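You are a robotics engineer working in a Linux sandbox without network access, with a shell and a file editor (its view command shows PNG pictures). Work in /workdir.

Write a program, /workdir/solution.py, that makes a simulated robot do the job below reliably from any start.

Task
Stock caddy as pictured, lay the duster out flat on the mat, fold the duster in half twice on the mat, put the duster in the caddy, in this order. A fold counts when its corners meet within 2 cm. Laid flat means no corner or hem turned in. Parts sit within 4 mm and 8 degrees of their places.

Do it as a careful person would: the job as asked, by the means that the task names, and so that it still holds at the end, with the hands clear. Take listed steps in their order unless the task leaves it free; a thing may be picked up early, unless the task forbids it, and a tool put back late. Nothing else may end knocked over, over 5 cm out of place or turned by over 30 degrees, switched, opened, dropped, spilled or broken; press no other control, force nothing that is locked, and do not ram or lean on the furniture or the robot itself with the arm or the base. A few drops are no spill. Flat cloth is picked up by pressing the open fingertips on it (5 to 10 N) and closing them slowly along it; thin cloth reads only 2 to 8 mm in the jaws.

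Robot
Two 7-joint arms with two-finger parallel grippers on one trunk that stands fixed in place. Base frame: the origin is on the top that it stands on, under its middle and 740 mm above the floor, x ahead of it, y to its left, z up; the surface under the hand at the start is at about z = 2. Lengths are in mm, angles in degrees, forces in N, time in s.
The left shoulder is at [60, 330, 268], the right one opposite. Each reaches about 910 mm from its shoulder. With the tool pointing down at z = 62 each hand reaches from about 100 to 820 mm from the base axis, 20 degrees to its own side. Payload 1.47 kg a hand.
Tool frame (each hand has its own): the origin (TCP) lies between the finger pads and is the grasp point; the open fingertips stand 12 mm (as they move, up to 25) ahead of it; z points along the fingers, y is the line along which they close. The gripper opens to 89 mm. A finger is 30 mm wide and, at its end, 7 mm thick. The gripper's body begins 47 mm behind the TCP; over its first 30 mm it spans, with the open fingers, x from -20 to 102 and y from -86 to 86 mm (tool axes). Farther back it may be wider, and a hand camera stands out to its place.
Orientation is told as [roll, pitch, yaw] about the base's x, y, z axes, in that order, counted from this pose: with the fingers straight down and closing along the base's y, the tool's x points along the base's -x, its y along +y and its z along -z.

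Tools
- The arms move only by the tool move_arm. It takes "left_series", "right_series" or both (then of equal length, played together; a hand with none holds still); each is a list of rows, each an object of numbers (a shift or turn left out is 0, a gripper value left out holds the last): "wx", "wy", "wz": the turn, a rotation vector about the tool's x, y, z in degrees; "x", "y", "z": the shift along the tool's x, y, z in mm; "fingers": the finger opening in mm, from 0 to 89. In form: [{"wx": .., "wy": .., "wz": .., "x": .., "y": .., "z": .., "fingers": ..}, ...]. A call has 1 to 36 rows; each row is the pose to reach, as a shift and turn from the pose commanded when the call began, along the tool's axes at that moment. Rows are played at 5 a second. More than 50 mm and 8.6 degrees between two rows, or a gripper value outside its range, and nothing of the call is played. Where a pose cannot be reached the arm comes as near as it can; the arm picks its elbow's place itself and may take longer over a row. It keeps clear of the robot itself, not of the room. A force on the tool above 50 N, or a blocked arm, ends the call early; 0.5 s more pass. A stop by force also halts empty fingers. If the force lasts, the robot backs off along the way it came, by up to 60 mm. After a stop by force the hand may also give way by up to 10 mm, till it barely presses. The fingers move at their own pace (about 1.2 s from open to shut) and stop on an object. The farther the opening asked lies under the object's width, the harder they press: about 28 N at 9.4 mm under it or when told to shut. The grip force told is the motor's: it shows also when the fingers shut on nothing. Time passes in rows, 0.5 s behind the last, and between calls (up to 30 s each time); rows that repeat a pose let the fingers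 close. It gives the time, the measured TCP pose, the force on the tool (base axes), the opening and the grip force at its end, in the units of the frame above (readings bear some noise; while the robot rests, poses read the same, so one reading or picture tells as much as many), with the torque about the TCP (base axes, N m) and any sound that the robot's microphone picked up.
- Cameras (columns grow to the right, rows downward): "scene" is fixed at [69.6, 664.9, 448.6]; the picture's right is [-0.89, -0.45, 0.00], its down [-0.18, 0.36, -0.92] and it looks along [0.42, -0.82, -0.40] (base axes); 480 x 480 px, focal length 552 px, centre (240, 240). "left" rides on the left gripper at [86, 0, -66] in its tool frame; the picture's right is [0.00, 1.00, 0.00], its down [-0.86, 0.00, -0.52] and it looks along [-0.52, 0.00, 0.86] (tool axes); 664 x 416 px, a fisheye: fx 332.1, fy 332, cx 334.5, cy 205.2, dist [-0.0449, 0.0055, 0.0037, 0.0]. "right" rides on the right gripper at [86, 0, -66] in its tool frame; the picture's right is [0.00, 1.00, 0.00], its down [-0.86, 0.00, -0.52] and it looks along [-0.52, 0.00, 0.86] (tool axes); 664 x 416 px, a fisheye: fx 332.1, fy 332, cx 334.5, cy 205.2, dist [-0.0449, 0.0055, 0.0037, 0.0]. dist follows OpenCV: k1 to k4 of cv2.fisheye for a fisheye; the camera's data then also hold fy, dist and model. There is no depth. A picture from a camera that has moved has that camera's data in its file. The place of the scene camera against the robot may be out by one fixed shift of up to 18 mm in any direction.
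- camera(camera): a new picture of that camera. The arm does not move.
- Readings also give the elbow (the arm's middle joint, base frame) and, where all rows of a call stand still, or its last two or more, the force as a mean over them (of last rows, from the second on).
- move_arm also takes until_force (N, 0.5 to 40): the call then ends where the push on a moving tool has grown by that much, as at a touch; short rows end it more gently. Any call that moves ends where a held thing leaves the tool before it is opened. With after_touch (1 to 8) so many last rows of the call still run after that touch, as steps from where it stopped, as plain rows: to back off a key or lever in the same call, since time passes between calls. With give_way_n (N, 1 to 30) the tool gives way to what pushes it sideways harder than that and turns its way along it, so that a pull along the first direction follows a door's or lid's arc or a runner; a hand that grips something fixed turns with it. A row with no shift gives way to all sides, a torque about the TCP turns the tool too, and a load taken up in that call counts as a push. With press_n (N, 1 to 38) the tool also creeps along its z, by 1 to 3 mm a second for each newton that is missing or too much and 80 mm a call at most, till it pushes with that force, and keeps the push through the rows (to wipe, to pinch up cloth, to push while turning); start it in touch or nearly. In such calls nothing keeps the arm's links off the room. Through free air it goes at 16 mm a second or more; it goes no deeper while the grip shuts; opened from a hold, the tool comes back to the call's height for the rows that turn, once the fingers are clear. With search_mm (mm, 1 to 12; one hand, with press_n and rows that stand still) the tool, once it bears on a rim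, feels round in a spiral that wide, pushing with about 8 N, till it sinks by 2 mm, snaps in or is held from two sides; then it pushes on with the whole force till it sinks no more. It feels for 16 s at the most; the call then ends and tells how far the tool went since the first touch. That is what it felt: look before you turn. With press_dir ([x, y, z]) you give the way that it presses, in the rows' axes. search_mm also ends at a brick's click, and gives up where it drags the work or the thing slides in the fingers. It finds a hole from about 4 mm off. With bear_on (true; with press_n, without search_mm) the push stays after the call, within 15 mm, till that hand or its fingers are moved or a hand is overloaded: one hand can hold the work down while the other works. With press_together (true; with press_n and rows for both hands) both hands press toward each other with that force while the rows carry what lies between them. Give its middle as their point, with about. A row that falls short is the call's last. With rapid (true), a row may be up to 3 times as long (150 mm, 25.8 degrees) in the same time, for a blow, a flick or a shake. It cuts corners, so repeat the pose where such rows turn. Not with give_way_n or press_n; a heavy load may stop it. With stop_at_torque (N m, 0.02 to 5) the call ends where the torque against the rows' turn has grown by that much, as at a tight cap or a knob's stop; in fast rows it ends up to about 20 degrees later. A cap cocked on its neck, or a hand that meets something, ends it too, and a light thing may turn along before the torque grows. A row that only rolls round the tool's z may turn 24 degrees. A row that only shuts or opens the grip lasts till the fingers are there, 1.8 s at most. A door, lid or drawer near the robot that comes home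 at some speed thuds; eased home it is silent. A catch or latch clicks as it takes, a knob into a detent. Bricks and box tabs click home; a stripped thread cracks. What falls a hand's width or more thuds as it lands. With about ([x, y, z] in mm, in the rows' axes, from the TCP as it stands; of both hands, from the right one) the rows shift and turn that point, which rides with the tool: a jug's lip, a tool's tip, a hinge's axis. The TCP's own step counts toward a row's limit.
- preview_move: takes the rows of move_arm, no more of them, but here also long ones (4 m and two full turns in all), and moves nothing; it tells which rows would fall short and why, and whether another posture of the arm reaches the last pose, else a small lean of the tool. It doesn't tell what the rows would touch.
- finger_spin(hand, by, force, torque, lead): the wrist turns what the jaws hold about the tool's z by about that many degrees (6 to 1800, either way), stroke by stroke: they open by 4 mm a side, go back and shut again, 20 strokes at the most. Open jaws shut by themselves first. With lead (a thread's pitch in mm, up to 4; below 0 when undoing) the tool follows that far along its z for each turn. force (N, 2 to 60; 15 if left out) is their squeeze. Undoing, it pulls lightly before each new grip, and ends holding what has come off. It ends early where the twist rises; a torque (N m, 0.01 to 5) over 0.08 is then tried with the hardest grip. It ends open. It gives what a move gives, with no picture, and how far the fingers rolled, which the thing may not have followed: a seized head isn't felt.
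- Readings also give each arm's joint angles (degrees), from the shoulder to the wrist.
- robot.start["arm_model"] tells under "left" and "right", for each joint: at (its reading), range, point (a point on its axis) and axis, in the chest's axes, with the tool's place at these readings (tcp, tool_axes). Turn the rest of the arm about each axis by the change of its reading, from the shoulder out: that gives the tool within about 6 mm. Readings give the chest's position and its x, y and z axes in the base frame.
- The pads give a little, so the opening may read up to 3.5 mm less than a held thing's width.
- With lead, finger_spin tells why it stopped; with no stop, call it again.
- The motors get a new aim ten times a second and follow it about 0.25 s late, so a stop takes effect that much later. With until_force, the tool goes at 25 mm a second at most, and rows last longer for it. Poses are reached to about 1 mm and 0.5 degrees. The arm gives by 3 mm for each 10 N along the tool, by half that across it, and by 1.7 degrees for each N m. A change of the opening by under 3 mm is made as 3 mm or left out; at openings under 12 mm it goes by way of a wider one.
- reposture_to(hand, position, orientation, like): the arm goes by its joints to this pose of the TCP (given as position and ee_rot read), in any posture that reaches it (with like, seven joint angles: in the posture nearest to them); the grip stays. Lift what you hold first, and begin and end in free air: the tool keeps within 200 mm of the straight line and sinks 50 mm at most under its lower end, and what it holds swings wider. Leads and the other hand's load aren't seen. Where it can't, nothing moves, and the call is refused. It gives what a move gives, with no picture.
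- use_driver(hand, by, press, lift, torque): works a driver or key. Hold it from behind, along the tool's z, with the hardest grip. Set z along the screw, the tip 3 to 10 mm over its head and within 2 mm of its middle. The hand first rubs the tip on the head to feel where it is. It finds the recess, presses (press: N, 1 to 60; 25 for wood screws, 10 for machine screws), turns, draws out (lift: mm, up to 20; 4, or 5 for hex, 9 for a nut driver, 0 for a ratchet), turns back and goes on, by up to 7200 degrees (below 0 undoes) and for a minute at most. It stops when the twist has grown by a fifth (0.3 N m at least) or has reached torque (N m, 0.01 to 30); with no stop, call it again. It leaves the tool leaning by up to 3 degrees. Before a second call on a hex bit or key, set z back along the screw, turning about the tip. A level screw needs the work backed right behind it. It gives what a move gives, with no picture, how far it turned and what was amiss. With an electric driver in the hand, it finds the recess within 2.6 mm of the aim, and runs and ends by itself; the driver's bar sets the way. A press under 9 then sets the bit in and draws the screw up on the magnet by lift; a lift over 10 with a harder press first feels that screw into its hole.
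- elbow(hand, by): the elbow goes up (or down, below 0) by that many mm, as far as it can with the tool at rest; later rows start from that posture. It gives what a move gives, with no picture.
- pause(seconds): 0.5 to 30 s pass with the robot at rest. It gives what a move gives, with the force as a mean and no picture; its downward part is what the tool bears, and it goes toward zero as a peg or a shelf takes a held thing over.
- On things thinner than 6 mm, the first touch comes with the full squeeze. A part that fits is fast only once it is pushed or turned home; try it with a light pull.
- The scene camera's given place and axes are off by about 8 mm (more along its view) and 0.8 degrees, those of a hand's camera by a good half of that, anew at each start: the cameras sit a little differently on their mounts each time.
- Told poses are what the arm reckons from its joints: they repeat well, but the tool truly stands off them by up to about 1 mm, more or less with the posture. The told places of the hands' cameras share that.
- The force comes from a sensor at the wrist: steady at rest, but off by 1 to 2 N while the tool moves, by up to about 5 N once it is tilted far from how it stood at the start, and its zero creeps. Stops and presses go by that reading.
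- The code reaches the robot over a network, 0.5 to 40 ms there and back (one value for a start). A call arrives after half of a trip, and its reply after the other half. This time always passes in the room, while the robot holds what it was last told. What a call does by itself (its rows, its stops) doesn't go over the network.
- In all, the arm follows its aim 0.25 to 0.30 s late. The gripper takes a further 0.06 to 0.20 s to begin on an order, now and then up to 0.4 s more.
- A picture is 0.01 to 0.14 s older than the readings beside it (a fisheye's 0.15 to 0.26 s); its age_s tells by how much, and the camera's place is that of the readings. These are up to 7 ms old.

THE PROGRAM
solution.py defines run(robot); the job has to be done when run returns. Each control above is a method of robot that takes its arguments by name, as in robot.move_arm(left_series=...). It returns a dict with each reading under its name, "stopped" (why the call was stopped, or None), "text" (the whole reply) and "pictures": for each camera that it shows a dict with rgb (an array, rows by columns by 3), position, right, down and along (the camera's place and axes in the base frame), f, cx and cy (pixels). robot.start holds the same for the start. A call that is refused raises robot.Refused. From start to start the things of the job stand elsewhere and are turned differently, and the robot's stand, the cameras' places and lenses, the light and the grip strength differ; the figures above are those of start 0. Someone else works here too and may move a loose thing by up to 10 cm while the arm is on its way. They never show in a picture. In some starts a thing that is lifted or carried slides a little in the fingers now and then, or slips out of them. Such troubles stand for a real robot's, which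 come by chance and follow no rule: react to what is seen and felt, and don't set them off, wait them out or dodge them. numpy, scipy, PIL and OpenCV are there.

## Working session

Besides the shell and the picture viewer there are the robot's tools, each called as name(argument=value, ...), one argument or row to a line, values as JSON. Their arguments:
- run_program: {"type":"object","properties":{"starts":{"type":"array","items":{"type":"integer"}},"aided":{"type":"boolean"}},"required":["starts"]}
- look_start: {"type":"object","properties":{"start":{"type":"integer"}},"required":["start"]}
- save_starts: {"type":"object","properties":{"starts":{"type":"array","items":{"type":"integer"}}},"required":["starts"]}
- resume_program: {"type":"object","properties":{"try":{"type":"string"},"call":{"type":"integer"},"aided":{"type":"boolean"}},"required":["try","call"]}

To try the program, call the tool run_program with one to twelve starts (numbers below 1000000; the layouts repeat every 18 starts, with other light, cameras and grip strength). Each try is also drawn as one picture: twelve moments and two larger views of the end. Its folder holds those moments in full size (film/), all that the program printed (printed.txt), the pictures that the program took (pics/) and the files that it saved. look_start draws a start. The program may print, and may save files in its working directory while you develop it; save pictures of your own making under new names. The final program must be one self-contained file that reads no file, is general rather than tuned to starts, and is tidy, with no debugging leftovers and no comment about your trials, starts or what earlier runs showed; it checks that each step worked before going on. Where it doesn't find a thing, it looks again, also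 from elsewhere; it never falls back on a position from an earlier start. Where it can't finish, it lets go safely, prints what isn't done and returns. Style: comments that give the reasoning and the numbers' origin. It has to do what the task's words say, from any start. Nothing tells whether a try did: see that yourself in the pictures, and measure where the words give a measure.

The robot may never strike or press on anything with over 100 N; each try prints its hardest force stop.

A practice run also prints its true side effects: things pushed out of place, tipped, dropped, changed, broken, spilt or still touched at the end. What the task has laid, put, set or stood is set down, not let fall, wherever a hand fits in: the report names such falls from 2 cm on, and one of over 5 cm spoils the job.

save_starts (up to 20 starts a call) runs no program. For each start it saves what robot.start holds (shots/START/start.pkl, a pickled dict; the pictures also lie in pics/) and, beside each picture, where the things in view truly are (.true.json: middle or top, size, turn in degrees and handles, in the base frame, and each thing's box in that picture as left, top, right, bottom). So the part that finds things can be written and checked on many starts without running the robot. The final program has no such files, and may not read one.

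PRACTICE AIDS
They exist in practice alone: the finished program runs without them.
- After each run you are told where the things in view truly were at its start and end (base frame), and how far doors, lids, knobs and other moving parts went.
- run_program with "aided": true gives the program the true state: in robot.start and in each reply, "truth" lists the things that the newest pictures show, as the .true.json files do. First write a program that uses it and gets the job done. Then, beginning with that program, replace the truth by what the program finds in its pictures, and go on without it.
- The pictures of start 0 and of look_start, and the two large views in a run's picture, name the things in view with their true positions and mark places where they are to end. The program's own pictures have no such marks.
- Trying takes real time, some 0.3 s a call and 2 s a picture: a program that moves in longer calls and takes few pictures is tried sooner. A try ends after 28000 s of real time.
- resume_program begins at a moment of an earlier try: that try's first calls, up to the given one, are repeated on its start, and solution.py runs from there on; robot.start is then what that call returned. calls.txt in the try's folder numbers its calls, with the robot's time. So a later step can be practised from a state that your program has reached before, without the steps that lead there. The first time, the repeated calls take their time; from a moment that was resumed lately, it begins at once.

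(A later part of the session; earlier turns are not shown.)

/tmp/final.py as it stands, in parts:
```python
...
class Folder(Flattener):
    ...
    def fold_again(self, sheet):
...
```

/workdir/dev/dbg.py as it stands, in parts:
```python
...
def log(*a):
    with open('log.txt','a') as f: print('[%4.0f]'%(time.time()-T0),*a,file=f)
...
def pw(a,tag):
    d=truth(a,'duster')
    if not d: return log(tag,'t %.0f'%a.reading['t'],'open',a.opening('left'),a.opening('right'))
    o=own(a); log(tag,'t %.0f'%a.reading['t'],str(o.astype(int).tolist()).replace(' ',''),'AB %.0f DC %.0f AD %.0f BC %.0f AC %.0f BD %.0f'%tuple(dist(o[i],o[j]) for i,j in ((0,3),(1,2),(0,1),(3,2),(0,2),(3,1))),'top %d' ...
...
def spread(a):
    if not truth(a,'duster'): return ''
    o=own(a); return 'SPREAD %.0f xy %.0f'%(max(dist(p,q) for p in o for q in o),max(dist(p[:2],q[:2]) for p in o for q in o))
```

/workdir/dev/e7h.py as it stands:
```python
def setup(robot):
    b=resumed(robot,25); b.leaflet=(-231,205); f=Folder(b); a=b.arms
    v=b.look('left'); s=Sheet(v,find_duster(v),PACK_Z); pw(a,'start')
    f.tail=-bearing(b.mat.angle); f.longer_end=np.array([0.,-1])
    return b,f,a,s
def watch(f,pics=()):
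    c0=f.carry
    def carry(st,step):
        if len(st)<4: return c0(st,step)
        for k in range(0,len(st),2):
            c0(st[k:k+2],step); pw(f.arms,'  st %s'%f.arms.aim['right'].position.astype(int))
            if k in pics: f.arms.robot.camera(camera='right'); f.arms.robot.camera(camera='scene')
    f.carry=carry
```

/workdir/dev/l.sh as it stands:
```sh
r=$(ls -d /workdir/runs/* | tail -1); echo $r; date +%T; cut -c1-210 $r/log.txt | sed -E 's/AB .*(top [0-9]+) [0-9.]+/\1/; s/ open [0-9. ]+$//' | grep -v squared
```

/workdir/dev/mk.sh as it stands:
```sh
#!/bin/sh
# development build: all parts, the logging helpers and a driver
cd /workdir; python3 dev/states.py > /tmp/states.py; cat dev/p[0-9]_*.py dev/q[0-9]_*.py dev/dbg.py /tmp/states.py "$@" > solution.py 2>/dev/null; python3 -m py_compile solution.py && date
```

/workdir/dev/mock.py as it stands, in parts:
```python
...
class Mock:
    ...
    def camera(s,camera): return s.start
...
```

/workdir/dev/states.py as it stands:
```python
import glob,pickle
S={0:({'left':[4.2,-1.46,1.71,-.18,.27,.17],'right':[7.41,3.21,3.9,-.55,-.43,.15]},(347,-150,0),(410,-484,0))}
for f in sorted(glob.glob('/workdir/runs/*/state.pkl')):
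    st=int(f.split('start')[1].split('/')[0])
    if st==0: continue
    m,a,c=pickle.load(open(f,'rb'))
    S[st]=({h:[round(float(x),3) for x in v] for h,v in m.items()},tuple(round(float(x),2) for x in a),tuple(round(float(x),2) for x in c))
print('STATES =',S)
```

resume_program(
  try="085_start25",
  call=283,
  aided=true,
)

```text
start 25: the program ran to its end; ended at 628 s after 19 calls; force stops 0; side effects: none; picture: runs/088_start25/film.png
truly, at the start (base frame, mm): screen spray middle [451.0, 214.0, 58.0], turned 72.0 degrees; swab tube middle [541.0, 110.0, 45.0], turned -105.0 degrees; air blower middle [470.0, 146.0, 54.0], turned -159.0 degrees; keyboard brush middle [340.0, 80.0, 48.0], turned -101.0 degrees; putty pot middle [552.0, 161.0, 30.0], turned 98.0 degrees; duster middle [253.0, 138.0, 20.0], its own corners [[342.0, 182.0, 5.0], [339.0, 108.0, 11.0], [184.0, 137.0, 2.0], [230.0, 216.0, 1.0]], 23% lying open; mat top [347.0, -150.0, 2.0], turned -90.0 degrees; caddy top [288.0, -475.0, 4.0], turned -90.0 degrees; leaflet middle [640.0, -164.0, 133.0], turned -89.0 degrees; caddy middle [317.0, -475.0, 15.0], turned -90.0 degrees
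truly, at the end (base frame, mm): screen spray middle [414.0, -386.0, 62.0], turned 43.0 degrees; swab tube middle [414.0, -428.0, 49.0], turned -115.0 degrees; air blower middle [413.0, -478.0, 58.0], turned 171.0 degrees; keyboard brush middle [414.0, -527.0, 52.0], turned -131.0 degrees; putty pot middle [414.0, -568.0, 34.0], turned 68.0 degrees; duster middle [356.0, -208.0, 9.0], its own corners [[296.0, -268.0, 2.0], [287.0, -267.0, 4.0], [319.0, -295.0, 2.0], [288.0, -266.0, 6.0]], 27% lying open; mat top [347.0, -150.0, 2.0], turned -90.0 degrees; caddy top [288.0, -475.0, 4.0], turned -90.0 degrees; leaflet middle [641.0, -164.0, 133.0], turned -89.0 degrees; caddy middle [317.0, -475.0, 15.0], turned -90.0 degrees; red t-shirt middle [348.0, 587.0, 30.0], its own corners (two of the hem, then the upper outer ends) [[313.0, 598.0, 2.0], [323.0, 656.0, 2.0], [304.0, 619.0, 23.0], [383.0, 587.0, 2.0]], the middle of its top edge [382.0, 650.0, 2.0], 21% lying open
```

```bash
sh /workdir/dev/l.sh
```

```text
/workdir/runs/088_start25
16:07:34
[   3] clock 16:04:46
[   5] start t 595 [[296,-268,5],[286,-261,10],[285,9,9],[287,4,7]] top 22
[   5] SWING (1, 1, 15) [{'r': ([412, -13, 27], -270)}, {'r': ([418, -251, 37], -90)}]
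[  40] pinched [10.9] from [12.8] t 614 [[296,-267,5],[286,-260,10],[287,10,9],[289,5,7]] top 22
[  50]   st [361 -52  83] t 616 [[296,-267,4],[285,-260,9],[291,8,11],[294,6,4]] top 74
[  67]   st [ 322 -104   78] t 619 [[296,-267,4],[285,-260,9],[264,-32,2],[292,2,13]] top 69
[  79]   st [ 324 -171   71] t 621 [[296,-267,4],[285,-260,9],[233,-131,2],[246,-79,2]] top 70
[  90]   st [ 364 -219   71] t 623 [[296,-268,4],[285,-260,7],[262,-231,8],[247,-190,2]] top 69
[ 120] let go t 628 [[296,-268,2],[287,-267,4],[319,-295,2],[288,-266,6]] top 34
[ 120] SPREAD 43 xy 43
```

```bash
cd /workdir && cat > dev/e7.py <<'E'
END_PINCH,END_PIN=32.,20.
def drive(robot):
    b,f,a,s=setup(robot); watch(f,())
    sh=f.shut
    def shut(h): pw(a,'swept'); a.robot.camera(camera='right'); sh(h); a.robot.camera(camera='right')
    f.shut=shut
    m=f.fold_again(s); log(spread(a))
E
sh dev/mk.sh dev/e7h.py dev/e7.py
```

```text
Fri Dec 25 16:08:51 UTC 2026
```

resume_program(
  try="085_start25",
  call=283,
  aided=true,
)

```text
start 25: the program ran to its end; ended at 637 s after 21 calls; force stops 0; side effects: none; picture: runs/089_start25/film.png
truly, at the start (base frame, mm): screen spray middle [451.0, 214.0, 58.0], turned 72.0 degrees; swab tube middle [541.0, 110.0, 45.0], turned -105.0 degrees; air blower middle [470.0, 146.0, 54.0], turned -159.0 degrees; keyboard brush middle [340.0, 80.0, 48.0], turned -101.0 degrees; putty pot middle [552.0, 161.0, 30.0], turned 98.0 degrees; duster middle [253.0, 138.0, 20.0], its own corners [[342.0, 182.0, 5.0], [339.0, 108.0, 11.0], [184.0, 137.0, 2.0], [230.0, 216.0, 1.0]], 23% lying open; mat top [347.0, -150.0, 2.0], turned -90.0 degrees; caddy top [288.0, -475.0, 4.0], turned -90.0 degrees; leaflet middle [640.0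, -164.0, 133.0], turned -89.0 degrees; caddy middle [317.0, -475.0, 15.0], turned -90.0 degrees
truly, at the end (base frame, mm): screen spray middle [414.0, -386.0, 62.0], turned 43.0 degrees; swab tube middle [414.0, -428.0, 49.0], turned -115.0 degrees; air blower middle [413.0, -478.0, 58.0], turned 171.0 degrees; keyboard brush middle [414.0, -527.0, 52.0], turned -131.0 degrees; putty pot middle [414.0, -568.0, 34.0], turned 68.0 degrees; duster middle [354.0, -57.0, 7.0], its own corners [[293.0, 6.0, 9.0], [296.0, 8.0, 8.0], [289.0, 13.0, 5.0], [289.0, 6.0, 2.0]], 27% lying open; mat top [347.0, -150.0, 2.0], turned -90.0 degrees; caddy top [288.0, -475.0, 4.0], turned -90.0 degrees; leaflet middle [641.0, -164.0, 133.0], turned -89.0 degrees; red t-shirt middle [348.0, 587.0, 30.0], its own corners (two of the hem, then the upper outer ends) [[313.0, 598.0, 2.0], [323.0, 656.0, 2.0], [304.0, 619.0, 23.0], [383.0, 587.0, 2.0]], the middle of its top edge [382.0, 650.0, 2.0], 21% lying open
```

```bash
sh /workdir/dev/l.sh
```

```text
/workdir/runs/089_start25
16:11:57
[   4] clock 16:09:12
[   7] start t 595 [[296,-268,5],[286,-261,10],[285,9,9],[287,4,7]] top 22
[   7] SWING (-1, -1, 15) [{'r': ([416, -247, 27], -90)}, {'r': ([421, -11, 37], -270)}]
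[  44] swept t 616 [[297,-268,5],[287,-261,11],[285,9,9],[287,4,7]] top 23
[  74] pinched [2.7] from [12.8] t 623 [[296,-267,3],[286,-260,8],[285,9,9],[287,4,7]] top 21
[  84]   st [ 360 -207   84] t 625 [[300,-268,5],[294,-261,8],[285,9,9],[287,4,6]] top 74
[  92]   st [ 323 -154   78] t 627 [[290,-261,13],[291,-256,13],[285,9,9],[287,4,6]] top 67
[  99]   st [326 -88  71] t 629 [[243,-166,3],[243,-164,2],[285,9,9],[287,4,7]] top 59
[ 105]   st [367 -42  71] t 631 [[254,-61,3],[255,-58,2],[285,9,9],[287,4,7]] top 59
[ 124] let go t 637 [[293,6,9],[296,8,8],[289,13,5],[289,6,2]] top 18
[ 124] SPREAD 9 xy 9
```

```bash
cd /workdir && python3 dev/cs.py $(cd runs; ls -d 085_*) | cut -c1-1500; grep -h -B1 'PACK 2' runs/085_*/log.txt runs/086*/log.txt | grep -v '^--' | cut -c8- | paste - - | sed -E 's/False \[[^]]*\] \[[^]]*\]//' | cut -c1-170
```

```text
== 085_start18
=.24@253 TRAIL [2.9] =.32@296 Pf:A46/ [3.6,6.1] =.34@363 Pn:B46/C43 [2.5,2.2] =.41@428 Pn:D59/C33 [2.5,2.2] =.78@488 S2 =.87@518 DRAW =.95@540 S1 =.98@584 FOLD [2.9,2.9] =.49@642{12,24} 1[-0,2]0.966[15.3.7.9]SPREAD283xy283 [2.5] =.25@683{27,7,10,24,9,20} 2[1,6]0.968[4.9.4.7]SPREAD27xy25 STOW !the fingers missed one of the  =.25@731{26,9,8,25,8,22} 2[1,7]0.932[8.16.4.8]SPREAD26xy25 REDO TRAIL [8.3] =.28@774 Pn:/B21C31 [6.5,2.2] =.30@861 Pf:B52/ [4.3,2.5] =.40@925 Pn:A52/B33D42A55 [2.9,2.2] =.74@984 S2 =.77@1015 Pm:B31/C30 [0.0,2.5] [2.5] =.84@1103 S3 =.97@1139 DRAW =.97@1159 FOLD [2.5,2.2] =.46@1221{51,7} 1[-1,1]0.917[4.19.16.13]SPREAD275xy275 REDO TRAIL [2.2] =.24@1262 Pn:A29D58/D32B56 [1.1,2.5] [2.9] =.37@1351 Pn:D27A40/C42 [2.2,0.0] [6.5] =.37@1470 Pf:/ [1.4,3.6] TIMEUP
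== 085_start20
=.25@319 TRAIL [4.0] =.38@368 Pn:C23/D35 [4.8,2.4] =.69@434 Pm:B38/A37 [2.0,2.0] !there is no room to lay the du =.25@510 TRAIL [3.2] =.35@544 Pn:C39/D41A43 [2.4,2.0] =.41@599 Pf:C16/B27 [3.6,2.4] =.82@667 S0 =.93@702 Pm:D33/A39 [2.4,2.4] =.83@770 S3 =.85@809 DRAW =.95@837 DRAW =.96@861 S0 =.98@895 FOLD [2.4,2.4] =.48@946{9,4} 1[0,-2]0.972[2.2.12.13]SPREAD276xy276 [2.8] =.25@989{6,80,80,8,10,79} 2[-2,2]0.976[5.4.6.4]SPREAD80xy80 STOW =.26@1037{34,82,86,28,7,76} 2[7,18]0.872[8.22.15.13]SPREAD86xy86 REDO TRAIL [2.0] =.43@1094 Pn:C53/D14B50 [2.4,2.4] =.71@1160 Pn:B37/C31 [2.4,3.2] =.72@1232 S2 =.93@1265 Pf:A31/D13 [2.4,1.6] =.75@1328 S0 =.94@1360 Pm:B32/C32 [2.4,2.4] =.87@1427 S3 =.96@1469 DRAW =.96@1498 S1- S0 =.98@1533 FOLD [2.4,2.4] =.49@1590{5,9} 1[-0,0]0.98[13.3.8.8]SPREAD280xy280 [3.2] =.25@1636{84,15,5,11,82} 2[1,5]0.947[7.12.11.3]SPREAD95xy95 REDO TRAIL [4.0] =.25@1692 Pn:B44/A29D33 TIMEUP
== 085_start21
=.24@192 TRAIL [6.4] =.27@240 Pn:/C42 [4.4,3.2] =.28@307 Pf:D28/C56 [2.3,2.3] =.74@376 S0- Pm:A42/B40 [2.0,2.3] =.85@447 S3 =.96@486 DRAW =.96@513 S0 =.98@546 S2- S1 =.99@581 FOLD [2.9,2.3] =.49@635{6,8} 1[-1,-1]0.988[2.3.9.3]SPREAD280xy280 [4.0] =.25@680{6,14,13,16,11,17} 2[-2,5]0.98[2.4.6.6]SPREAD17xy17 !there is no room to lay the du =.25@705{6,14,13,16,11,17} 2[-1,4]0.978[3.4.5.7]SPREAD17xy17 !there is no room to lay the du =.25@725{6,14,13,16,11,17} 2[-1,4]0.977[3.4.5.7]SPREAD17xy17 !there is no room to lay the du =.25@745{6,14,13,16,11,17} 2[-2,5]0.98[2.4.6.6]SPREAD17xy17 REDO TRAIL [2.0] =.31@792 Pn:B15A38/D27 [2.0,2.0] =.54@866 Pn:A34/D31 [2.3,2.0] =.78@931 S2 =.85@966 DRAW =.89@994 DRAW =.88@1014 DRAW =.89@1039 Pn:B34/A32 [2.3,0.0] [2.3] =.81@1130 S2 =.90@1161 Pf:C26/D17 [2.3,2.3] =.72@1223 Pm:B22/A26 [2.9,2.3] =.66@1291 Pn:D28/C27 [3.2,0.0]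 [2.3] =.75@1378 S2- Pf:A20/B20 [2.3,2.3] =.69@1449 Pm:D18/C28 [2.0,4.0] =.67@1520 Pn:B18/A21 [4.0,2.3] =.68@1582 Pm:B19/A21 [3.2,2.0] TIMEUP
== 085_start22
=.25@285 TRAIL [1.6] =.34@326 Pn:B32C36/D18A29 [1.6,1.9] !the right hand did not arrive: !the right hand did not arrive: !the right hand did not arrive: =.30@427 Pf:A33B36/D32 [2.6,2.6] =.61@487 Pn:B33A55/C33 [2.6,2.6] =.88@552 S2 =.96@581 Pm:B32/C32 [2.6,2.6] =.82@647 S3 =.87@684 DRAW =.95@712 DRAW =.95@735 S1 =.98@772 FOLD [1.9,2.6] =.48@825{5,10} 1[1,-1]0.959[2.3.9.10]SPREAD275xy275 [2.9] =.25@872{13,9,3,11,8,11} 2[-0,4]0.969[7.3.7.4]SPREAD13xy13 STOW =.26@919{12,12,6,12,9,18} 2[2,12]0.933[7.8.6.13]SPREAD18xy18 REDO TRAIL [2.6] =.42@969 Pn:C40/A39 [1.9,0.0] [2.6] =.39@1116 Pf:B17D28/A34 [1.9,2.6] =.89@1186 S0 =.97@1219 Pm:C34/B33 [2.9,2.6] =.89@1284 S3 =.98@1323 DRAW =.98@1352 DRAW =.98@1377 FOLD [2.6,2.6] =.49@1429{22,21} 1[-1,8]0.955[14.16.14.13]SPREAD291xy291 REDO TRAIL [2.6] =.26@1470 Pn:D44A50/B26 [6.7,1.9] =.30@1540 Pn:B29D43A46/C33 [2.9,1.9] =.77@1606 S2 =.85@1640 Pm:B35/C41 TIMEUP
== 085_start25
=.23@220 TRAIL [3.2] =.39@260 Pn:C42/D33 [2.4,2.0] =.66@326 Pf:B32/A15 [2.0,2.4] =.75@392 S0 =.83@427 DRAW =.88@448 S3- S0 =.89@474 DRAW =.93@492 S3- S2 =.97@520 DRAW =.97@544 FOLD [2.4,2.0] =.48@595{13,6} 1[1,1]0.959[3.6.5.15]SPREAD277xy277 [2.7] =.25@645{7,57,57,2,5,57} 2[1,4]0.951[10.13.13.2]SPREAD57xy57 REDO TRAIL [2.7] =.33@686 Pn:D16A26/B42 [2.0,2.4] =.70@748 Pm:A33/B30 [2.4,2.7] =.82@818 S3 =.94@858 DRAW =.94@880 DRAW =.92@899 S0 =.94@930 DRAW =.95@955 S1 =.98@991 FOLD [2.0,2.7] =.49@1044{6,5} 1[-0,1]0.971[5.3.11.12]SPREAD277xy277 [3.2] =.26@1093{32,3,33,5,31,5} 2[3,17]0.915[6.26.27.3]SPREAD33xy33 REDO TRAIL [2.0] =.26@1133 Pn:/C38B58 [3.6,2.0] =.57@1199 Pf:A30/D14 [2.0,4.1] =.82@1264 S0- Pm:B32/C35 [2.4,2.4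] =.81@1324 S3 =.96@1366 DRAW =.96@1384 S1 =.98@1416 FOLD [2.4,2.0] =.49@1468{15,10} 1[-0,1]0.978[4.3.7.9]SPREAD278xy278 [2.7] =.25@1515{5,16,13,11,14,14} 2[1,4]0.964[6.5.4.4]SPREAD16xy14 STOW =.26@1561{4,12,16,9,12,16} 2[5,6]0.961[10.6.4.8]SPREAD16xy16 DONE =.26@1564{4,12,16,9,12,16} 2[5,6]0.961[10.6.4.8]SPREAD16xy16 REDO TRAIL [2.0] =.37@1622 Pn:C38/D22B56 [1.5,0.0] [2.7,2.4] TIMEUP
== 085_start26
=.22@277 TRAIL [2.3] =.30@327 Pn:C55/D50 [2.3,6.8] =.34@408 Pf:B30/A37 [2.3,2.3] =.62@472 Pm:C32/D20 [2.3,2.3] =.82@546 S3- DRAW =.82@576 S3- DRAW =.84@606 S3- DRAW =.84@632 S3- Pn:A36/B33 [2.0,2.0] =.89@696 S2 =.96@733 Pm:B33/C33 [2.3,2.0] =.90@791 S3 =.97@826 DRAW =.96@844 DRAW =.96@869 S1 =.98@910 FOLD [2.3,2.3] =.49@965{6,2} 1[-1,2]0.975[2.2.3.8]SPREAD277xy277 [2.9] =.25@1009{11,7,7,9,2,12} 2[2,3]0.976[6.3.8.2]SPREAD12xy12 STOW =.27@1058{12,11,10,9,7,19} 2[4,13]0.953[2.8.7.13]SPREAD19xy19 REDO TRAIL [2.3] =.35@1112 Pn:A41D59/ [1.6,2.3] =.41@1176 Pf:D15/C26 [2.3,2.3] =.46@1244 Pn:A19/B28 [2.3,2.3] =.78@1310 S2 =.83@1346 Pm:A12/B31 [1.6,2.0] =.76@1417 S3 =.82@1458 DRAW =.82@1489 DRAW =.82@1518 DRAW =.82@1548 Pn:C20/D22 [2.3,2.3] =.85@1618 S2 =.90@1648 Pm:C16/D31 [2.0,2.3] =.77@1716 S3 =.90@1762 DRAW =.93@1790 DRAW TIMEUP
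== 085_start27
=.25@219 TRAIL [4.1] =.40@266 Pn:C36/B43 [2.2,9.2] =.64@336 Pf:C24/D21 [3.3,2.2] =.72@405 S0- Pm:B26/A30 [2.2,2.2] =.80@471 S3- Pf:D35/A35 [2.2,2.2] =.93@539 S0 =.96@575 Pm:C34/B31 [1.9,1.9] =.92@645 S3 =.98@686 DRAW =.98@705 DRAW =.98@730 FOLD [3.0,2.2] =.49@790{6,3} 1[-0,2]0.98[3.3.8.2]SPREAD278xy278 [11.1] =.27@835{7,42,4,43,41,3} 2[8,19]0.884[14.20.26.3]SPREAD43xy43 REDO TRAIL [1.9] =.40@883 Pn:C22B34/ [1.9,1.9] =.71@950 Pf:C28/D32 [2.2,3.3] =.79@1010 S0 =.86@1042 Pm:B19/A22 [2.2,2.2] =.74@1108 S3- Pn:D33/C34 [2.2,2.2] =.80@1162 S2 =.86@1199 Pn:C39/B48 [1.5,1.5] [3.7,2.2] =.85@1301 S2 =.96@1333 TRAIL [1.1] [1.1] !the fingers came up empty =.94@1383 S2 =.96@1413 TRAIL [1.5] [2.2] =.55@1468 Pn:A37/B19 [4.1,2.2] =.67@1536 Pn:B28/A38 [1.1,2.2] [3.3] =.76@1627 S2- Pn:/A29 [2.2,2.2] TIMEUP
== 085_start28
=.25@535 TRAIL [2.9] =.30@579 Pn:B34/C57 [1.9,1.9] =.72@648 S2 =.76@678 Pn:A41/B37 [1.9,1.9] =.84@736 S2 =.91@771 DRAW =.92@793 Pn:D34/A33 [2.6,2.6] =.89@860 S2 =.97@890 DRAW =.97@910 FOLD [2.6,1.9] =.49@966{4,7} 1[-1,1]0.978[6.3.10.4]SPREAD278xy278 [10.9] =.26@1009{37,2,35,6,33,5} 2[7,15]0.891[10.17.23.4]SPREAD37xy36 REDO TRAIL [1.9] =.35@1044 Pn:B26A59/C33D33 [5.8,1.6] =.46@1106 Pn:C42/D30 [1.6,10.2] !left and right hand did not ar =.30@1174 TRAIL [2.9] =.36@1212 Pn:D24/B34 [0.0,6.4] [1.9] =.42@1298 Pf:D25/C9A32 [2.6,2.6] =.86@1362 S0 =.96@1402 Pm:C30/B24 [1.9,1.9] =.86@1467 S3 =.98@1510 DRAW =.98@1529 FOLD [1.9,2.6] =.48@1584{23,12} 1[-0,1]0.962[14.4.10.10]SPREAD280xy280 [2.9] =.27@1634{18,50,25,48,31,23} 2[11,19]0.896[10.16.34.8]SPREAD50xy49 REDO TRAIL [1.9] =.29@1670 Pn:B26/A23D23 [3.2,1.9] =.31@1748 Pf:/ [2.6,1.9] TIMEUP
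== 085_start30
=.23@254 TRAIL [2.4] =.36@294 Pn:C59/A42 [4.5,6.0] =.47@360 Pn:C49/D32A55 [3.3,3.3] =.49@424 Pf:B21/A52 [2.1,2.1] =.70@482 Pm:C33/D12 [2.1,2.7] =.73@550 S3 =.93@585 DRAW =.95@612 DRAW =.94@635 DRAW =.94@659 Pf:A30/D37 [2.4,2.1] =.81@723 S0- Pm:B21/C32 [1.5,1.5] [2.7,2.4] =.77@818 S3 =.82@848 DRAW =.85@875 DRAW =.84@899 DRAW =.84@923 Pf:D9/C30 [2.4,1.2] [2.4] =.79@1010 S0 =.86@1046 Pm:D7/C29 [4.8,6.3] =.74@1111 S3- Pn:A40/B24 [2.1,1.5] [2.1] =.88@1186 S2 =.94@1225 Pm:A30/B20 [2.4,2.4] =.84@1282 S3 =.93@1322 DRAW =.95@1348 Pn:D36/A35 [2.1,2.1] =.88@1415 S2 =.94@1452 Pm:B23/A37 [2.1,2.1] =.88@1523 S3 =.96@1560 DRAW =.97@1588 Pm:C36/B23 [0.0,2.4] [2.1] =.84@1679 S3 TIMEUP
== 085_start34
=.25@206 TRAIL [3.6] =.36@247 Pn:A43/B34C39 [4.4,2.9] =.36@320 Pf:D36/ [2.0,5.6] =.55@396 Pn:A35/C25B31 [2.9,3.6] !left and right hand did not ar =.34@442 Pn:B5D34/C34 [3.6,1.6] =.47@514 Pn:B8D37/C59 [3.6,3.2] =.47@582 Pn:A57/B7D39 [0.0,3.2] [3.2] =.47@661 Pn:A38/B13D42 [2.3,3.6] =.49@723 Pn:A34/B16D38 [2.3,6.0] =.49@783 Pn:A34/B20D37 [5.2,6.4] !left and right hand did not ar =.23@854 TRAIL [3.2] =.42@894 Pn:B33/A45 [1.6,2.0] =.63@971 Pn:C36/B39 [2.3,2.0] =.87@1036 S2 =.90@1067 Pm:C33/B29 [2.3,2.3] =.74@1141 S3 =.85@1183 DRAW =.93@1209 DRAW =.93@1232 S1 =.96@1268 S2 =.98@1296 FOLD [2.9,2.9] =.48@1344{23,21} 1[-0,8]0.941[15.18.15.14]SPREAD291xy291 REDO TRAIL [2.0] =.26@1387 Pn:D51A59/B30C37A51 [4.4,2.0] =.54@1461 Pn:/B29A59 [3.6,2.3] TIMEUP
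== 085_start35
=.24@330 TRAIL [2.8] =.33@371 Pn:B36/ [2.5,2.5] =.75@451 S2 =.85@481 Pm:A42/D40 [2.5,2.5] =.90@562 S3 =.97@604 DRAW =.97@623 FOLD [2.5,2.8] =.49@681{10,8} 1[1,3]0.96[3.2.8.15]SPREAD280xy280 [2.8] =.25@722{12,12,11,8,10,14} 2[1,5]0.972[9.3.7.9]SPREAD14xy13 STOW =.27@769{27,13,6,16,14,25} 2[5,16]0.947[9.14.12.12]SPREAD27xy26 REDO TRAIL [2.0] =.41@811 Pn:/D37 [0.0,2.0] [0.0] !the fingers came up empty =.41@873 Pn:/D31 [0.0,2.5] [2.5] =.78@954 S2 =.84@987 DRAW =.85@1007 DRAW =.85@1031 DRAW =.85@1054 S1 =.88@1085 S0- S2 =.87@1115 S0 =.93@1156 S3- S1 =.94@1192 S3- Pm:C12/D31 [2.5,2.5] =.82@1257 S3 =.88@1297 DRAW =.88@1318 DRAW =.87@1344 S2 =.90@1375 DRAW =.90@1399 S1 =.94@1436 S3 =.94@1468 S0 =.94@1497 S2 =.95@1523 Pn:A36/B33 [2.5,2.5] =.90@1589 S2 =.98@1624 DRAW =.97@1644 FOLD [2.5,2.5] =.49@1694{3,6} 1[-2,2]0.977[3.4.3.6]SPREAD277xy277 [4.0] =.25@1743{9,8,7,11,5,14} 2[2,2]0.978[7.3.6.3]SPREAD14xy13 STOW =.26@1789{7,11,9,10,7,16} 2[3,10]0.942[7.9.5.17]SPREAD16xy16 DONE =.26@1792{7,11,9,10,7,16} 2[3,10]0.941[4.9.7.17]SPREAD16xy16 REDO TRAIL [2.0] =.33@1841 Pn:C40/D15A46B56 [3.2,0.0] TIMEUP
== 085_start45
=.25@240 TRAIL [3.1] =.35@286 Pn:/A34B35C51 [2.1,1.8] =.35@354 Pf:D30/B53A56 [3.5,0.0] [2.4] =.51@433 Pn:A17C33/B31 [2.8,3.1] =.86@494 S2 =.96@530 Pf:D36/A39 [2.4,2.4] =.88@604 S0 =.96@639 Pm:C31/B31 [2.4,1.8] =.85@697 S3 =.95@744 DRAW =.97@762 DRAW =.97@787 S1- S2- S0 =.97@818 DRAW =.97@834 S1- S2- S3- S1- Pf:A32/B32 [1.0,2.4] [8.4] =.85@916 S0 =.97@949 Pm:D24/C31 [2.4,2.1] =.91@1021 S3 =.96@1066 DRAW =.96@1096 DRAW =.98@1120 DRAW =.98@1144 Pf:B31/C34 [3.1,2.4] =.88@1212 S0 =.97@1248 Pm:A31/D15 [2.8,2.4] =.87@1318 S3 =.99@1365 DRAW =.98@1383 Pf:C32/D16 [3.5,0.0] [3.1] =.92@1480 S0 =.98@1517 Pm:B32/A30 [2.8,3.5] !there is no room to lay the du =.43@1596 Pn:C39/A35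 [3.5,0.7] [3.5] =.39@1682 Pf:C44/B36D55 [0.0,2.1] [8.8] TIMEUP
     4.9 SSSS [ 367. -203.    2.] [143. 138.] [0.4, 1.1, 1.3, 1.3]	  PACK 2 [1. 6.] 0.968 [4. 9. 4. 7.] SPREAD 27 xy 25
     9.5 SSSS [ 365. -205.    7.] [144. 138.] [0.3, 0.4, 1.3, 1.5]	  PACK 2 [1. 7.] 0.932 [ 8. 16.  4.  8.] SPREAD 26 xy 25
     3.5 SSSS [ 354. -107.   -1.] [139. 135.] [0.3, 0.8, 1.0, 1.4]	  PACK 2 [-2.  2.] 0.976 [5. 4. 6. 4.] SPREAD 80 xy 80
     18.7 ..SS [ 241. -535.  -11.] [144. 155.] [0.5, 2.1, 2.6, 3.6]	  PACK 2 [ 7. 18.] 0.872 [ 8. 22. 15. 13.] SPREAD 86 xy 86
     7.8 SSSS [ 352. -101.   -1.] [142. 138.] [0.5, 0.7, 1.2, 2.1]	  PACK 2 [1. 5.] 0.947 [ 7. 12. 11.  3.] SPREAD 95 xy 95
     3.5 SSSS [ 368. -253.    1.] [142. 135.] [0.0, 0.4, 1.2, 1.6]	  PACK 2 [-2.  5.] 0.98 [2. 4. 6. 6.] SPREAD 17 xy 17
     3.1 SSSS [ 368. -253.    2.] [141. 136.] [0.3, 0.8, 1.1, 1.4]	  PACK 2 [-1.  4.] 0.978 [3. 4. 5. 7.] SPREAD 17 xy 17
     3.1 SSSS [ 368. -253.    2.] [141. 136.] [0.0, 0.3, 0.7, 1.3]	  PACK 2 [-1.  4.] 0.977 [3. 4. 5. 7.] SPREAD 17 xy 17
     3.6 SSSS [ 368. -252.    1.] [142. 135.] [0.3, 0.3, 1.2, 1.5]	  PACK 2 [-2.  5.] 0.98 [2. 4. 6. 6.] SPREAD 17 xy 17
     3.6 SSSS [ 361. -157.   -2.] [141. 137.] [0.3, 0.6, 0.9, 1.1]	  PACK 2 [-0.  4.] 0.969 [7. 3. 7. 4.] SPREAD 13 xy 13
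     7.4 SSSS [ 287. -597.    0.] [139. 149.] [0.7, 1.0, 1.3, 1.7]	  PACK 2 [ 2. 12.] 0.933 [ 7.  8.  6. 13.] SPREAD 18 xy 18
     8.8 SSSS [359. -57.  -1.] [141. 138.] [0.0, 1.0, 1.4, 1.7]	  PACK 2 [1. 4.] 0.951 [10. 13. 13.  2.] SPREAD 57 xy 57
     19.4 SS.S [355. -46.  -0.] [140. 154.] [0.4, 0.7, 2.2, 3.2]	  PACK 2 [ 3. 17.] 0.915 [ 6. 26. 27.  3.] SPREAD 33 xy 33
     4.8 SSSS [356. -57.  -1.] [141. 138.] [0.4, 1.4, 1.4, 1.5]	  PACK 2 [1. 4.] 0.964 [6. 5. 4. 4.] SPREAD 16 xy 14
     5.1 SSSS [ 278. -487.    4.] [143. 142.] [0.4, 0.6, 1.1, 1.1]	  PACK 2 [5. 6.] 0.961 [10.  6.  4.  8.] SPREAD 16 xy 16
     5.2 SSSS [ 278. -487.    4.] [143. 142.] [0.4, 1.0, 1.0, 1.1]	  PACK 2 [5. 6.] 0.961 [10.  6.  4.  8.] SPREAD 16 xy 16
     4.7 SSSS [ 369. -152.   -1.] [139. 140.] [0.6, 0.6, 0.9, 1.2]	  PACK 2 [2. 3.] 0.976 [6. 3. 8. 2.] SPREAD 12 xy 12
     6.6 SSSS [ 229. -593.   -1.] [141. 150.] [0.0, 0.9, 1.1, 1.5]	  PACK 2 [ 4. 13.] 0.953 [ 2.  8.  7. 13.] SPREAD 19 xy 19
     22.4 SS.S [323. -97.  -2.] [145. 156.] [0.8, 0.9, 1.1, 2.4, 4.1]	  PACK 2 [ 8. 19.] 0.884 [14. 20. 26.  3.] SPREAD 43 xy 43
     19.9 SS.S [360. -44.   0.] [144. 152.] [0.3, 0.8, 1.8, 3.9, 4.9]	  PACK 2 [ 7. 15.] 0.891 [10. 17. 23.  4.] SPREAD 37 xy 36
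     24.3 SS.S [358. -49.  -2.] [148. 156.] [1.0, 1.3, 1.4, 3.0, 3.2]	  PACK 2 [11. 19.] 0.896 [10. 16. 34.  8.] SPREAD 50 xy 49
     5.0 SSSS [364. -57.  -0.] [142. 138.] [0.8, 0.8, 1.0, 1.0]	  PACK 2 [1. 5.] 0.972 [9. 3. 7. 9.] SPREAD 14 xy 13
     7.0 S.SS [ 291. -490.  -11.] [142. 153.] [0.9, 1.0, 1.4, 1.6]	  PACK 2 [ 5. 16.] 0.947 [ 9. 14. 12. 12.] SPREAD 27 xy 26
     4.3 SSSS [364. -58.  -2.] [139. 139.] [0.4, 0.6, 0.6, 1.1]	  PACK 2 [2. 2.] 0.978 [7. 3. 6. 3.] SPREAD 14 xy 13
     8.0 SSSS [ 285. -502.    3.] [140. 147.] [1.1, 1.2, 1.4, 1.6]	  PACK 2 [ 3. 10.] 0.942 [ 7.  9.  5. 17.] SPREAD 16 xy 16
     9.3 SSSS [ 283. -501.    2.] [140. 147.] [1.1, 1.3, 1.6, 1.7]	  PACK 2 [ 3. 10.] 0.941 [ 4.  9.  7. 17.] SPREAD 16 xy 16
     7.8 S.SS [359. -53.  -1.] [141. 137.] [0.1, 1.4, 1.6, 2.6]	  PACK 2 [0. 4.] 0.959 [ 9. 16. 13.  3.] SPREAD 47 xy 47
```

```bash
cd /workdir && cat > dev/w.sh <<'E'
# w.sh run t0 t1
awk -v a=$2 -v b=$3 '{ if (match($0,/ t [0-9]+ /)) t=substr($0,RSTART+3,RLENGTH-4)+0; if (t>=a && t<=b) print }' runs/$1/log.txt | grep -vE 'level|squared|taut|pinched|released|^\[ *[0-9]+\] slid' | cut -c8-200 | sed -E "s/AB [0-9]+ DC.*(top [0-9]+).*/\1/; s/'//g; s/^    (False|True)/  \1/"
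E
echo 45; sh dev/w.sh 085_start45 744 834;  sh dev/w.sh 085_start45 1066 1144; sh dev/w.sh 085_start45 1365 1383; echo 26; sh dev/w.sh 085_start26 546 632; sh dev/w.sh 085_start26 1458 1548; echo 27;  sh dev/w.sh 085_start27 1333 1340
```

```text
45
LOOK 0.95 t 744 [[392,93,2],[140,91,16],[119,-171,2],[390,-177,2]] top 17
  False [263. 256. 262. 264.] [ 7.  9. 14.  9.] 13.1 SSSS [255. -41.  -1.] [277. 266.] [0.6, 1.2, 1.3, 1.6]
DRAW [{l: [261, -154]}, {l: [277, -292]}]
LOOK 0.97 t 762 [[405,-19,4],[154,-21,18],[131,-285,2],[403,-291,2]] top 18
  False [266. 255. 265. 266.] [10.  8. 16. 11.] 14.4 SSSS [ 268. -155.   -0.] [275. 273.] [0.8, 1.5, 1.6, 1.6]
DRAW [{r: [283, -275]}, {r: [285, -298]}]
LOOK 0.97 t 787 [[406,-39,4],[156,-43,18],[134,-307,2],[407,-311,2]] top 18
  False [266. 255. 266. 266.] [11.  7. 16. 10.] 14.0 SSSS [ 271. -176.   -0.] [275. 273.] [0.7, 1.4, 1.6, 1.7]
STRETCH 1 None
STRETCH 2 None
STRETCH 0 [{l: [400, -59], r: [398, -295]}, {l: [418, -58], r: [405, -313]}]
LOOK 0.97 t 818 [[425,-53,4],[172,-46,18],[140,-307,2],[412,-328,3]] top 18
  False [270. 258. 262. 267.] [ 6.  4. 15. 14.] 13.7 SSSS [ 281. -185.   -3.] [276. 272.] [0.5, 0.7, 1.5, 1.6]
DRAW [{l: [166, -109]}, {l: [155, -103]}]
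LOOK 0.97 t 834 [[417,-51,3],[161,-41,18],[133,-307,2],[406,-321,3]] top 18
  False [262. 257. 267. 267.] [ 6.  9. 18.  9.] 14.6 SSSS [ 273. -178.   -3.] [277. 270.] [0.8, 0.8, 1.3, 2.0]
STRETCH 1 None
STRETCH 2 None
STRETCH 3 None
STRETCH 1 None
PAIR way 1 course 0 span 222 splay 0 {left: ([395, -75], 272, A32), right: ([382, -297], 261, B32)}
LOOK 0.96 t 1066 [[99,68,7],[133,-172,11],[396,-178,2],[368,96,2]] top 13
  False [269. 268. 243. 268.] [ 3.  8. 10. 31.] 17.1 SSS. [244. -52.   5.] [276. 273.] [0.7, 0.7, 0.8, 1.6]
DRAW [{r: [270, -167]}, {r: [297, -293]}]
LOOK 0.96 t 1096 [[132,-44,8],[158,-281,11],[423,-299,2],[401,-25,3]] top 16
  False [268. 266. 239. 269.] [ 3. 10. 10. 37.] 18.7 SSS. [ 274. -170.    4.] [275. 276.] [0.4, 1.1, 1.1, 1.8]
DRAW [{r: [216, -285]}, {r: [212, -294]}]
LOOK 0.98 t 1120 [[132,-44,8],[156,-287,11],[421,-300,2],[401,-25,3]] top 12
  False [270. 265. 257. 260.] [ 2.  9. 10. 27.] 13.5 SSS. [ 274. -170.    3.] [275. 275.] [0.4, 1.1, 1.2, 1.2]
DRAW [{r: [219, -286]}, {r: [215, -295]}]
LOOK 0.98 t 1144 [[131,-47,8],[153,-295,11],[418,-305,2],[400,-31,3]] top 12
  False [268. 266. 251. 270.] [ 4.  9. 10. 23.] 12.3 SSS. [ 271. -175.    3.] [275. 275.] [0.3, 0.8, 0.9, 1.3]
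PAIR way 1 course 0 span 228 splay 0 {left: ([380, -55], 276, B31), right: ([390, -283], 98, C34)}
LOOK 0.99 t 1365 [[121,-195,5],[382,-192,10],[404,70,1],[129,78,3]] top 11
  False [269. 269. 268. 259.] [15.  4.  7.  6.] 8.1 .SSS [260. -63.  -2.] [276. 273.] [0.5, 0.6, 1.0, 1.4]
DRAW [{l: [263, -177]}, {l: [274, -293]}]
LOOK 0.98 t 1383 [[132,-301,5],[392,-297,10],[413,-37,2],[141,-29,4]] top 11
  False [256. 267. 267. 269.] [19.  5.  8.  8.] 10.4 .SSS [ 271. -171.   -2.] [275. 274.] [0.7, 0.7, 0.9, 1.3]
PAIR way 1 course 0 span 224 splay 0 {left: ([389, -58], 266, C32), right: ([383, -282], 91, D16)}
26
LOOK 0.82 t 546 [[472,13,2],[425,-164,3],[173,-208,2],[202,44,5]] top 26
  False [201. 265. 247. 267.] [54.  4. 12.  8.] 38.8 SSSS [318. -95.  -6.] [277. 250.] [0.5, 0.9, 1.0, 2.0]
STRETCH 3 None
DRAW [{r: [308, -205]}, {r: [299, -353]}]
LOOK 0.82 t 576 [[472,13,2],[425,-164,3],[176,-213,2],[202,44,5]] top 27
  False [200. 266. 252. 262.] [60.  4. 11. 11.] 42.2 .SSS [318. -97.  -6.] [277. 254.] [0.4, 0.9, 1.1, 2.4]
STRETCH 3 None
DRAW [{r: [308, -204]}, {r: [298, -351]}]
LOOK 0.84 t 606 [[472,13,2],[423,-164,3],[174,-217,3],[202,44,5]] top 27
  False [202. 266. 256. 264.] [64.  3. 10. 10.] 42.8 .SSS [ 318. -100.   -6.] [276. 259.] [0.5, 0.7, 0.8, 2.9]
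STRETCH 3 None
DRAW [{r: [307, -208]}, {r: [298, -351]}]
LOOK 0.84 t 632 [[462,-123,4],[411,-299,2],[164,-299,2],[195,-91,7]] top 29
  False [202. 263. 233. 267.] [48.  4. 15. 12.] 31.1 .SSS [ 309. -227.   -8.] [272. 248.] [0.7, 0.8, 1.0, 4.0]
STRETCH 3 None
PAIR way -1 course 180 span 224 splay 24 {left: ([431, -143], -2, A36), right: ([216, -117], 173, B33)}
LOOK 0.82 t 1458 [[219,-115,5],[156,1,1],[378,71,1],[473,-176,2]] top 22
  False [261. 250. 178. 271.] [ 8. 19. 23. 79.] 57.3 SSSS [307. -83.  17.] [272. 268.] [1.3, 2.0, 2.1, 2.1]
DRAW [{r: [308, -194]}, {r: [304, -355]}]
LOOK 0.82 t 1489 [[219,-115,5],[156,1,1],[378,71,1],[473,-176,2]] top 22
  False [260. 252. 177. 272.] [ 8. 18. 22. 79.] 57.5 SSSS [307. -84.  17.] [271. 267.] [1.7, 2.0, 2.0, 2.1]
DRAW [{r: [308, -195]}, {r: [304, -355]}]
LOOK 0.82 t 1518 [[219,-115,5],[156,1,1],[378,71,1],[473,-176,2]] top 22
  False [261. 251. 179. 270.] [ 8. 17. 22. 80.] 57.5 SSSS [307. -84.  17.] [272. 267.] [1.6, 1.8, 2.0, 2.1]
DRAW [{r: [308, -195]}, {r: [304, -355]}]
LOOK 0.82 t 1548 [[219,-115,5],[156,1,1],[378,71,1],[473,-176,2]] top 22
  False [260. 252. 178. 271.] [ 8. 18. 22. 79.] 57.5 SSSS [307. -83.  17.] [271. 267.] [1.7, 2.0, 2.1, 2.1]
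PAIR way -1 course 180 span 214 splay 0 {left: ([376, 50], 201, C20), right: ([172, -13], 197, D22)}
27
LOOK 0.96 t 1333 [[472,0,3],[459,260,2],[186,252,4],[204,-21,2]] top 10
  False [255. 267. 268. 264.] [13. 13.  3.  8.] 7.5 SSSS [329. 121.   3.] [273. 272.] [0.6, 0.8, 1.5, 1.5]
TRAIL [{left: ([435, 233, 28], 46)}, {left: ([560, 70, 33], 0)}]
```

```bash
cd /workdir && echo 21; sh dev/w.sh 085_start21 931 1582 | grep -v '  lay'; echo 30; sh dev/w.sh 085_start30 585 659; sh dev/w.sh 085_start30 1322 1348; sh dev/w.sh 085_start30 1560 1588; echo 20;  sh dev/w.sh 085_start20 434 500; grep -h 'no room to lay the duster down' -B4 runs/085_start45/log.txt | cut -c1-200
```

```text
21
LOOK 0.78 t 931 [[218,164,1],[286,-59,26],[493,-61,15],[482,172,1]] top 26
  False [242. 256. 229. 232.] [ 3. 14. 10. 52.] 33.7 SSS. [357.  45.   2.] [268. 249.] [1.3, 1.7, 1.8, 2.8, 3.9]
STRETCH 2 [{l: [232, 151], r: [267, -46]}, {l: [188, 161], r: [202, -93]}]
LOOK 0.85 t 966 [[185,164,1],[261,-76,31],[488,-51,8],[460,186,1]] top 31
  False [245. 267. 243. 249.] [ 2. 20.  6. 39.] 29.7 .SS. [340.  51.   7.] [276. 259.] [1.1, 1.2, 2.5, 3.2]
DRAW [{r: [322, -66]}, {r: [288, -310]}]
LOOK 0.89 t 994 [[127,-74,2],[227,-308,31],[454,-210,4],[389,3,1]] top 31
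  False [238. 266. 250. 258.] [25. 12.  5. 30.] 24.6 SSS. [ 299. -163.   18.] [269. 273.] [0.6, 0.7, 1.0, 2.5]
DRAW [{l: [326, -273]}, {l: [334, -302]}]
LOOK 0.88 t 1014 [[137,-97,2],[239,-328,31],[463,-236,5],[397,-24,3]] top 31
  False [239. 265. 247. 255.] [19. 15.  5. 30.] 20.6 SSS. [ 307. -185.   18.] [267. 270.] [0.9, 0.9, 1.1, 2.9]
DRAW [{r: [302, -308]}, {r: [302, -315]}]
LOOK 0.89 t 1039 [[137,-102,2],[241,-335,31],[464,-240,4],[397,-27,3]] top 31
  False [238. 264. 257. 249.] [21. 14.  6. 31.] 21.6 SSS. [ 307. -191.   18.] [268. 272.] [0.7, 0.8, 1.1, 3.0]
PAIR way -1 course 180 span 223 splay 0 {left: ([380, -57], 194, B34), right: ([165, -116], 200, A32)}
hanging t 1106 [[333,-50,308],[368,-34,128],[326,214,106],[327,226,320]] top 345
LOOK 0.81 t 1130 [[253,-35,2],[443,-13,30],[451,225,4],[234,230,1]] top 30
  False [260. 226. 263. 195.] [36. 10. 16. 20.] 20.1 .SS. [348.  93.   1.] [240. 273.] [1.0, 1.5, 3.0, 5.0]
STRETCH 2 [{l: [249, 214], r: [253, -20]}, {l: [194, 251], r: [170, -3]}]
LOOK 0.90 t 1161 [[177,-19,1],[396,-29,30],[429,211,4],[198,250,1]] top 30
  False [261. 242. 266. 227.] [36. 20.  8. 15.] 19.6 .SSS [307.  93.  -8.] [264. 273.] [0.6, 0.6, 1.5, 4.8]
PAIR way 1 course 0 span 221 splay 0 {left: ([417, 187], 264, C26), right: ([378, -30], 79, D17)}
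hanging t 1200 [[343,-51,133],[343,-17,334],[330,231,313],[334,220,116]] top 348
LOOK 0.72 t 1223 [[347,100,1],[533,141,15],[531,377,5],[369,372,1]] top 23
  False [270. 196. 273. 186.] [23.  4. 14. 11.] 13.6 SSSS [438. 236.  -2.] [201. 289.] [1.2, 1.3, 1.5, 1.5]
PAIR way -1 course -90 span 227 splay 0 {left: ([364, 349], -274, B22), right: ([361, 122], -266, A26)}
hanging t 1269 [[472,95,301],[445,114,154],[197,86,140],[198,93,295]] top 348
LOOK 0.66 t 1291 [[440,-109,8],[400,48,13],[161,37,6],[168,-107,3]] top 26
  False [170. 273. 175. 279.] [ 9. 20.  5. 14.] 11.0 S.SS [303. -45.   0.] [285. 188.] [1.4, 1.7, 1.9, 2.8]
PAIR way -1 course 180 span 226 splay 0 {left: ([412, 22], 178, D28), right: ([186, 26], 180, C27)}
hanging t 1354 [[317,229,142],[311,215,325],[332,-45,304],[346,-39,134]] top 349
LOOK 0.75 t 1378 [[424,229,3],[228,226,23],[245,-26,8],[386,-43,4]] top 25
  False [275. 216. 257. 188.] [19.  3. 15. 26.] 16.5 SS.S [325.  97.  -3.] [222. 278.] [0.7, 1.0, 1.2, 2.1]
STRETCH 2 None
PAIR way 1 course 0 span 235 splay 0 {left: ([420, 208], 266, A20), right: ([392, -24], 79, B20)}
hanging t 1425 [[333,228,300],[312,201,149],[344,-49,142],[333,-45,296]] top 346
LOOK 0.69 t 1449 [[514,373,7],[347,343,26],[367,97,5],[506,103,3]] top 26
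  False [277. 187. 269. 177.] [14.  6. 26. 12.] 13.0 SS.. [438. 236.   1.] [202. 282.] [1.5, 1.9, 2.0, 2.8]
PAIR way -1 course -90 span 220 splay 0 {left: ([365, 345], -268, D18), right: ([370, 125], -265, C28)}
hanging t 1499 [[198,73,141],[223,83,332],[469,91,299],[466,77,133]] top 344
LOOK 0.67 t 1520 [[162,33,1],[190,-149,19],[432,-113,3],[433,12,3]] top 28
  False [172. 274. 192. 260.] [16. 20.  3. 16.] 14.5 .SS. [299. -52.   1.] [277. 198.] [0.9, 1.0, 2.6, 3.4]
PAIR way -1 course 180 span 234 splay 0 {left: ([414, 14], 177, B18), right: ([180, 22], 179, A21)}
hanging t 1560 [[337,-45,302],[350,-14,156],[323,232,153],[333,224,342]] top 348
LOOK 0.68 t 1582 [[286,-34,6],[434,-2,21],[422,241,5],[265,230,19]] top 25
  False [268. 176. 277. 175.] [21. 12.  9.  5.] 11.2 SSSS [354. 102.   1.] [192. 279.] [1.1, 1.4, 2.0, 2.1]
PAIR way -1 course -90 span 229 splay 0 {left: ([278, 216], -266, B19), right: ([285, -12], -265, A21)}
30
LOOK 0.93 t 585 [[539,-103,8],[398,-270,2],[171,-218,3],[308,2,18]] top 18
  False [224. 253. 264. 260.] [63.  6. 27.  3.] 31.9 .S.S [ 357. -158.  -27.] [278. 270.] [0.6, 1.5, 1.8]
DRAW [{r: [350, -285]}, {r: [345, -370]}]
LOOK 0.95 t 612 [[538,-180,8],[392,-350,2],[169,-289,2],[310,-69,20]] top 20
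  False [275. 253. 267. 218.] [58.  7. 24.  4.] 29.7 .S.S [ 356. -233.  -29.] [275. 275.] [0.9, 1.4, 1.7]
DRAW [{r: [318, -347]}, {r: [315, -358]}]
LOOK 0.94 t 635 [[536,-190,8],[390,-356,2],[167,-297,2],[309,-77,19]] top 19
  False [272. 253. 267. 214.] [63.  8. 24.  4.] 32.2 .S.S [ 354. -241.  -29.] [274. 276.] [0.8, 1.3, 1.7]
DRAW [{r: [277, -334]}, {r: [275, -336]}]
LOOK 0.94 t 659 [[536,-190,8],[390,-356,2],[166,-298,2],[308,-78,19]] top 19
  False [270. 253. 267. 215.] [64.  8. 24.  4.] 32.4 .S.S [ 354. -242.  -29.] [275. 275.] [0.6, 1.5, 1.6]
PAIR way 1 course 0 span 232 splay 0 {left: ([505, -194], 60, A30), right: ([356, -372], 50, D37)}
LOOK 0.93 t 1322 [[245,-251,4],[226,-25,1],[445,68,1],[498,-162,12]] top 15
  False [236. 269. 222. 264.] [30. 16. 49.  7.] 27.0 SS.S [344. -87.  15.] [276. 269.] [0.8, 1.7, 2.0, 3.6]
DRAW [{r: [350, -210]}, {r: [359, -366]}]
LOOK 0.95 t 1348 [[253,-404,4],[220,-165,2],[448,-79,2],[506,-316,13]] top 16
  False [247. 268. 228. 262.] [26. 14. 46.  8.] 25.1 .S.S [ 351. -238.   16.] [276. 274.] [0.8, 1.7, 2.0, 4.4]
PAIR way -1 course 180 span 232 splay 16 {left: ([254, -154], 93, D36), right: ([266, -371], 106, A35)}
LOOK 0.96 t 1560 [[239,-200,3],[285,24,1],[520,59,1],[504,-195,9]] top 11
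  False [252. 268. 223. 273.] [15. 14. 51.  6.] 26.7 .S.S [382. -68.  -2.] [278. 271.] [0.8, 1.5, 1.8, 3.3]
DRAW [{r: [363, -189]}, {r: [333, -365]}]
LOOK 0.97 t 1588 [[211,-372,4],[262,-135,2],[495,-114,2],[477,-368,9]] top 16
  False [251. 253. 242. 273.] [21. 15. 49.  6.] 24.7 .S.S [ 357. -241.   -4.] [278. 276.] [0.8, 1.5, 1.6, 3.8]
PAIR way 1 course -90 span 219 splay 16 {left: ([473, -143], 265, C36), right: ([466, -347], 270, B23)}
20
LOOK 0.69 t 434 [[410,-108,2],[210,-104,3],[238,146,1],[403,165,2]] top 41
  False [265. 183. 259. 194.] [19. 15. 21. 17.] 29.9 SSS. [312.  24.   1.] [216. 271.] [0.4, 0.5, 2.0, 3.6]
PAIR way 1 course -90 span 220 splay 16 {left: ([385, 130], 275, B38), right: ([394, -74], 259, A37)}
hanging t 488 [[192,82,333],[201,84,92],[469,91,93],[459,86,307]] top 341
TROUBLE there is no room to lay the duster down
[3803] pinched [2.8, 3.5] from [3.5, 3.8] t 1560 [[361,86,1],[588,117,8],[575,380,1],[325,344,2]] AB 261 DC 263 AD 229 BC 253 AC 364 BD 347 top 17 0.91 open 2.8 3.5
[3831]   taut 213 + 17 of 127 tension 0.0 (0.3) True
[3845]   taut 213 + 127 of 127 tension -0.0 (0.3) False
[3845] hanging t 1572 [[532,92,334],[542,63,106],[434,127,4],[537,47,80]] AB 258 DC 162 AD 230 BC 151 AC 346 BD 31 top 343 0.1 open 0.0 2.1
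[3847] TROUBLE there is no room to lay the duster down
```

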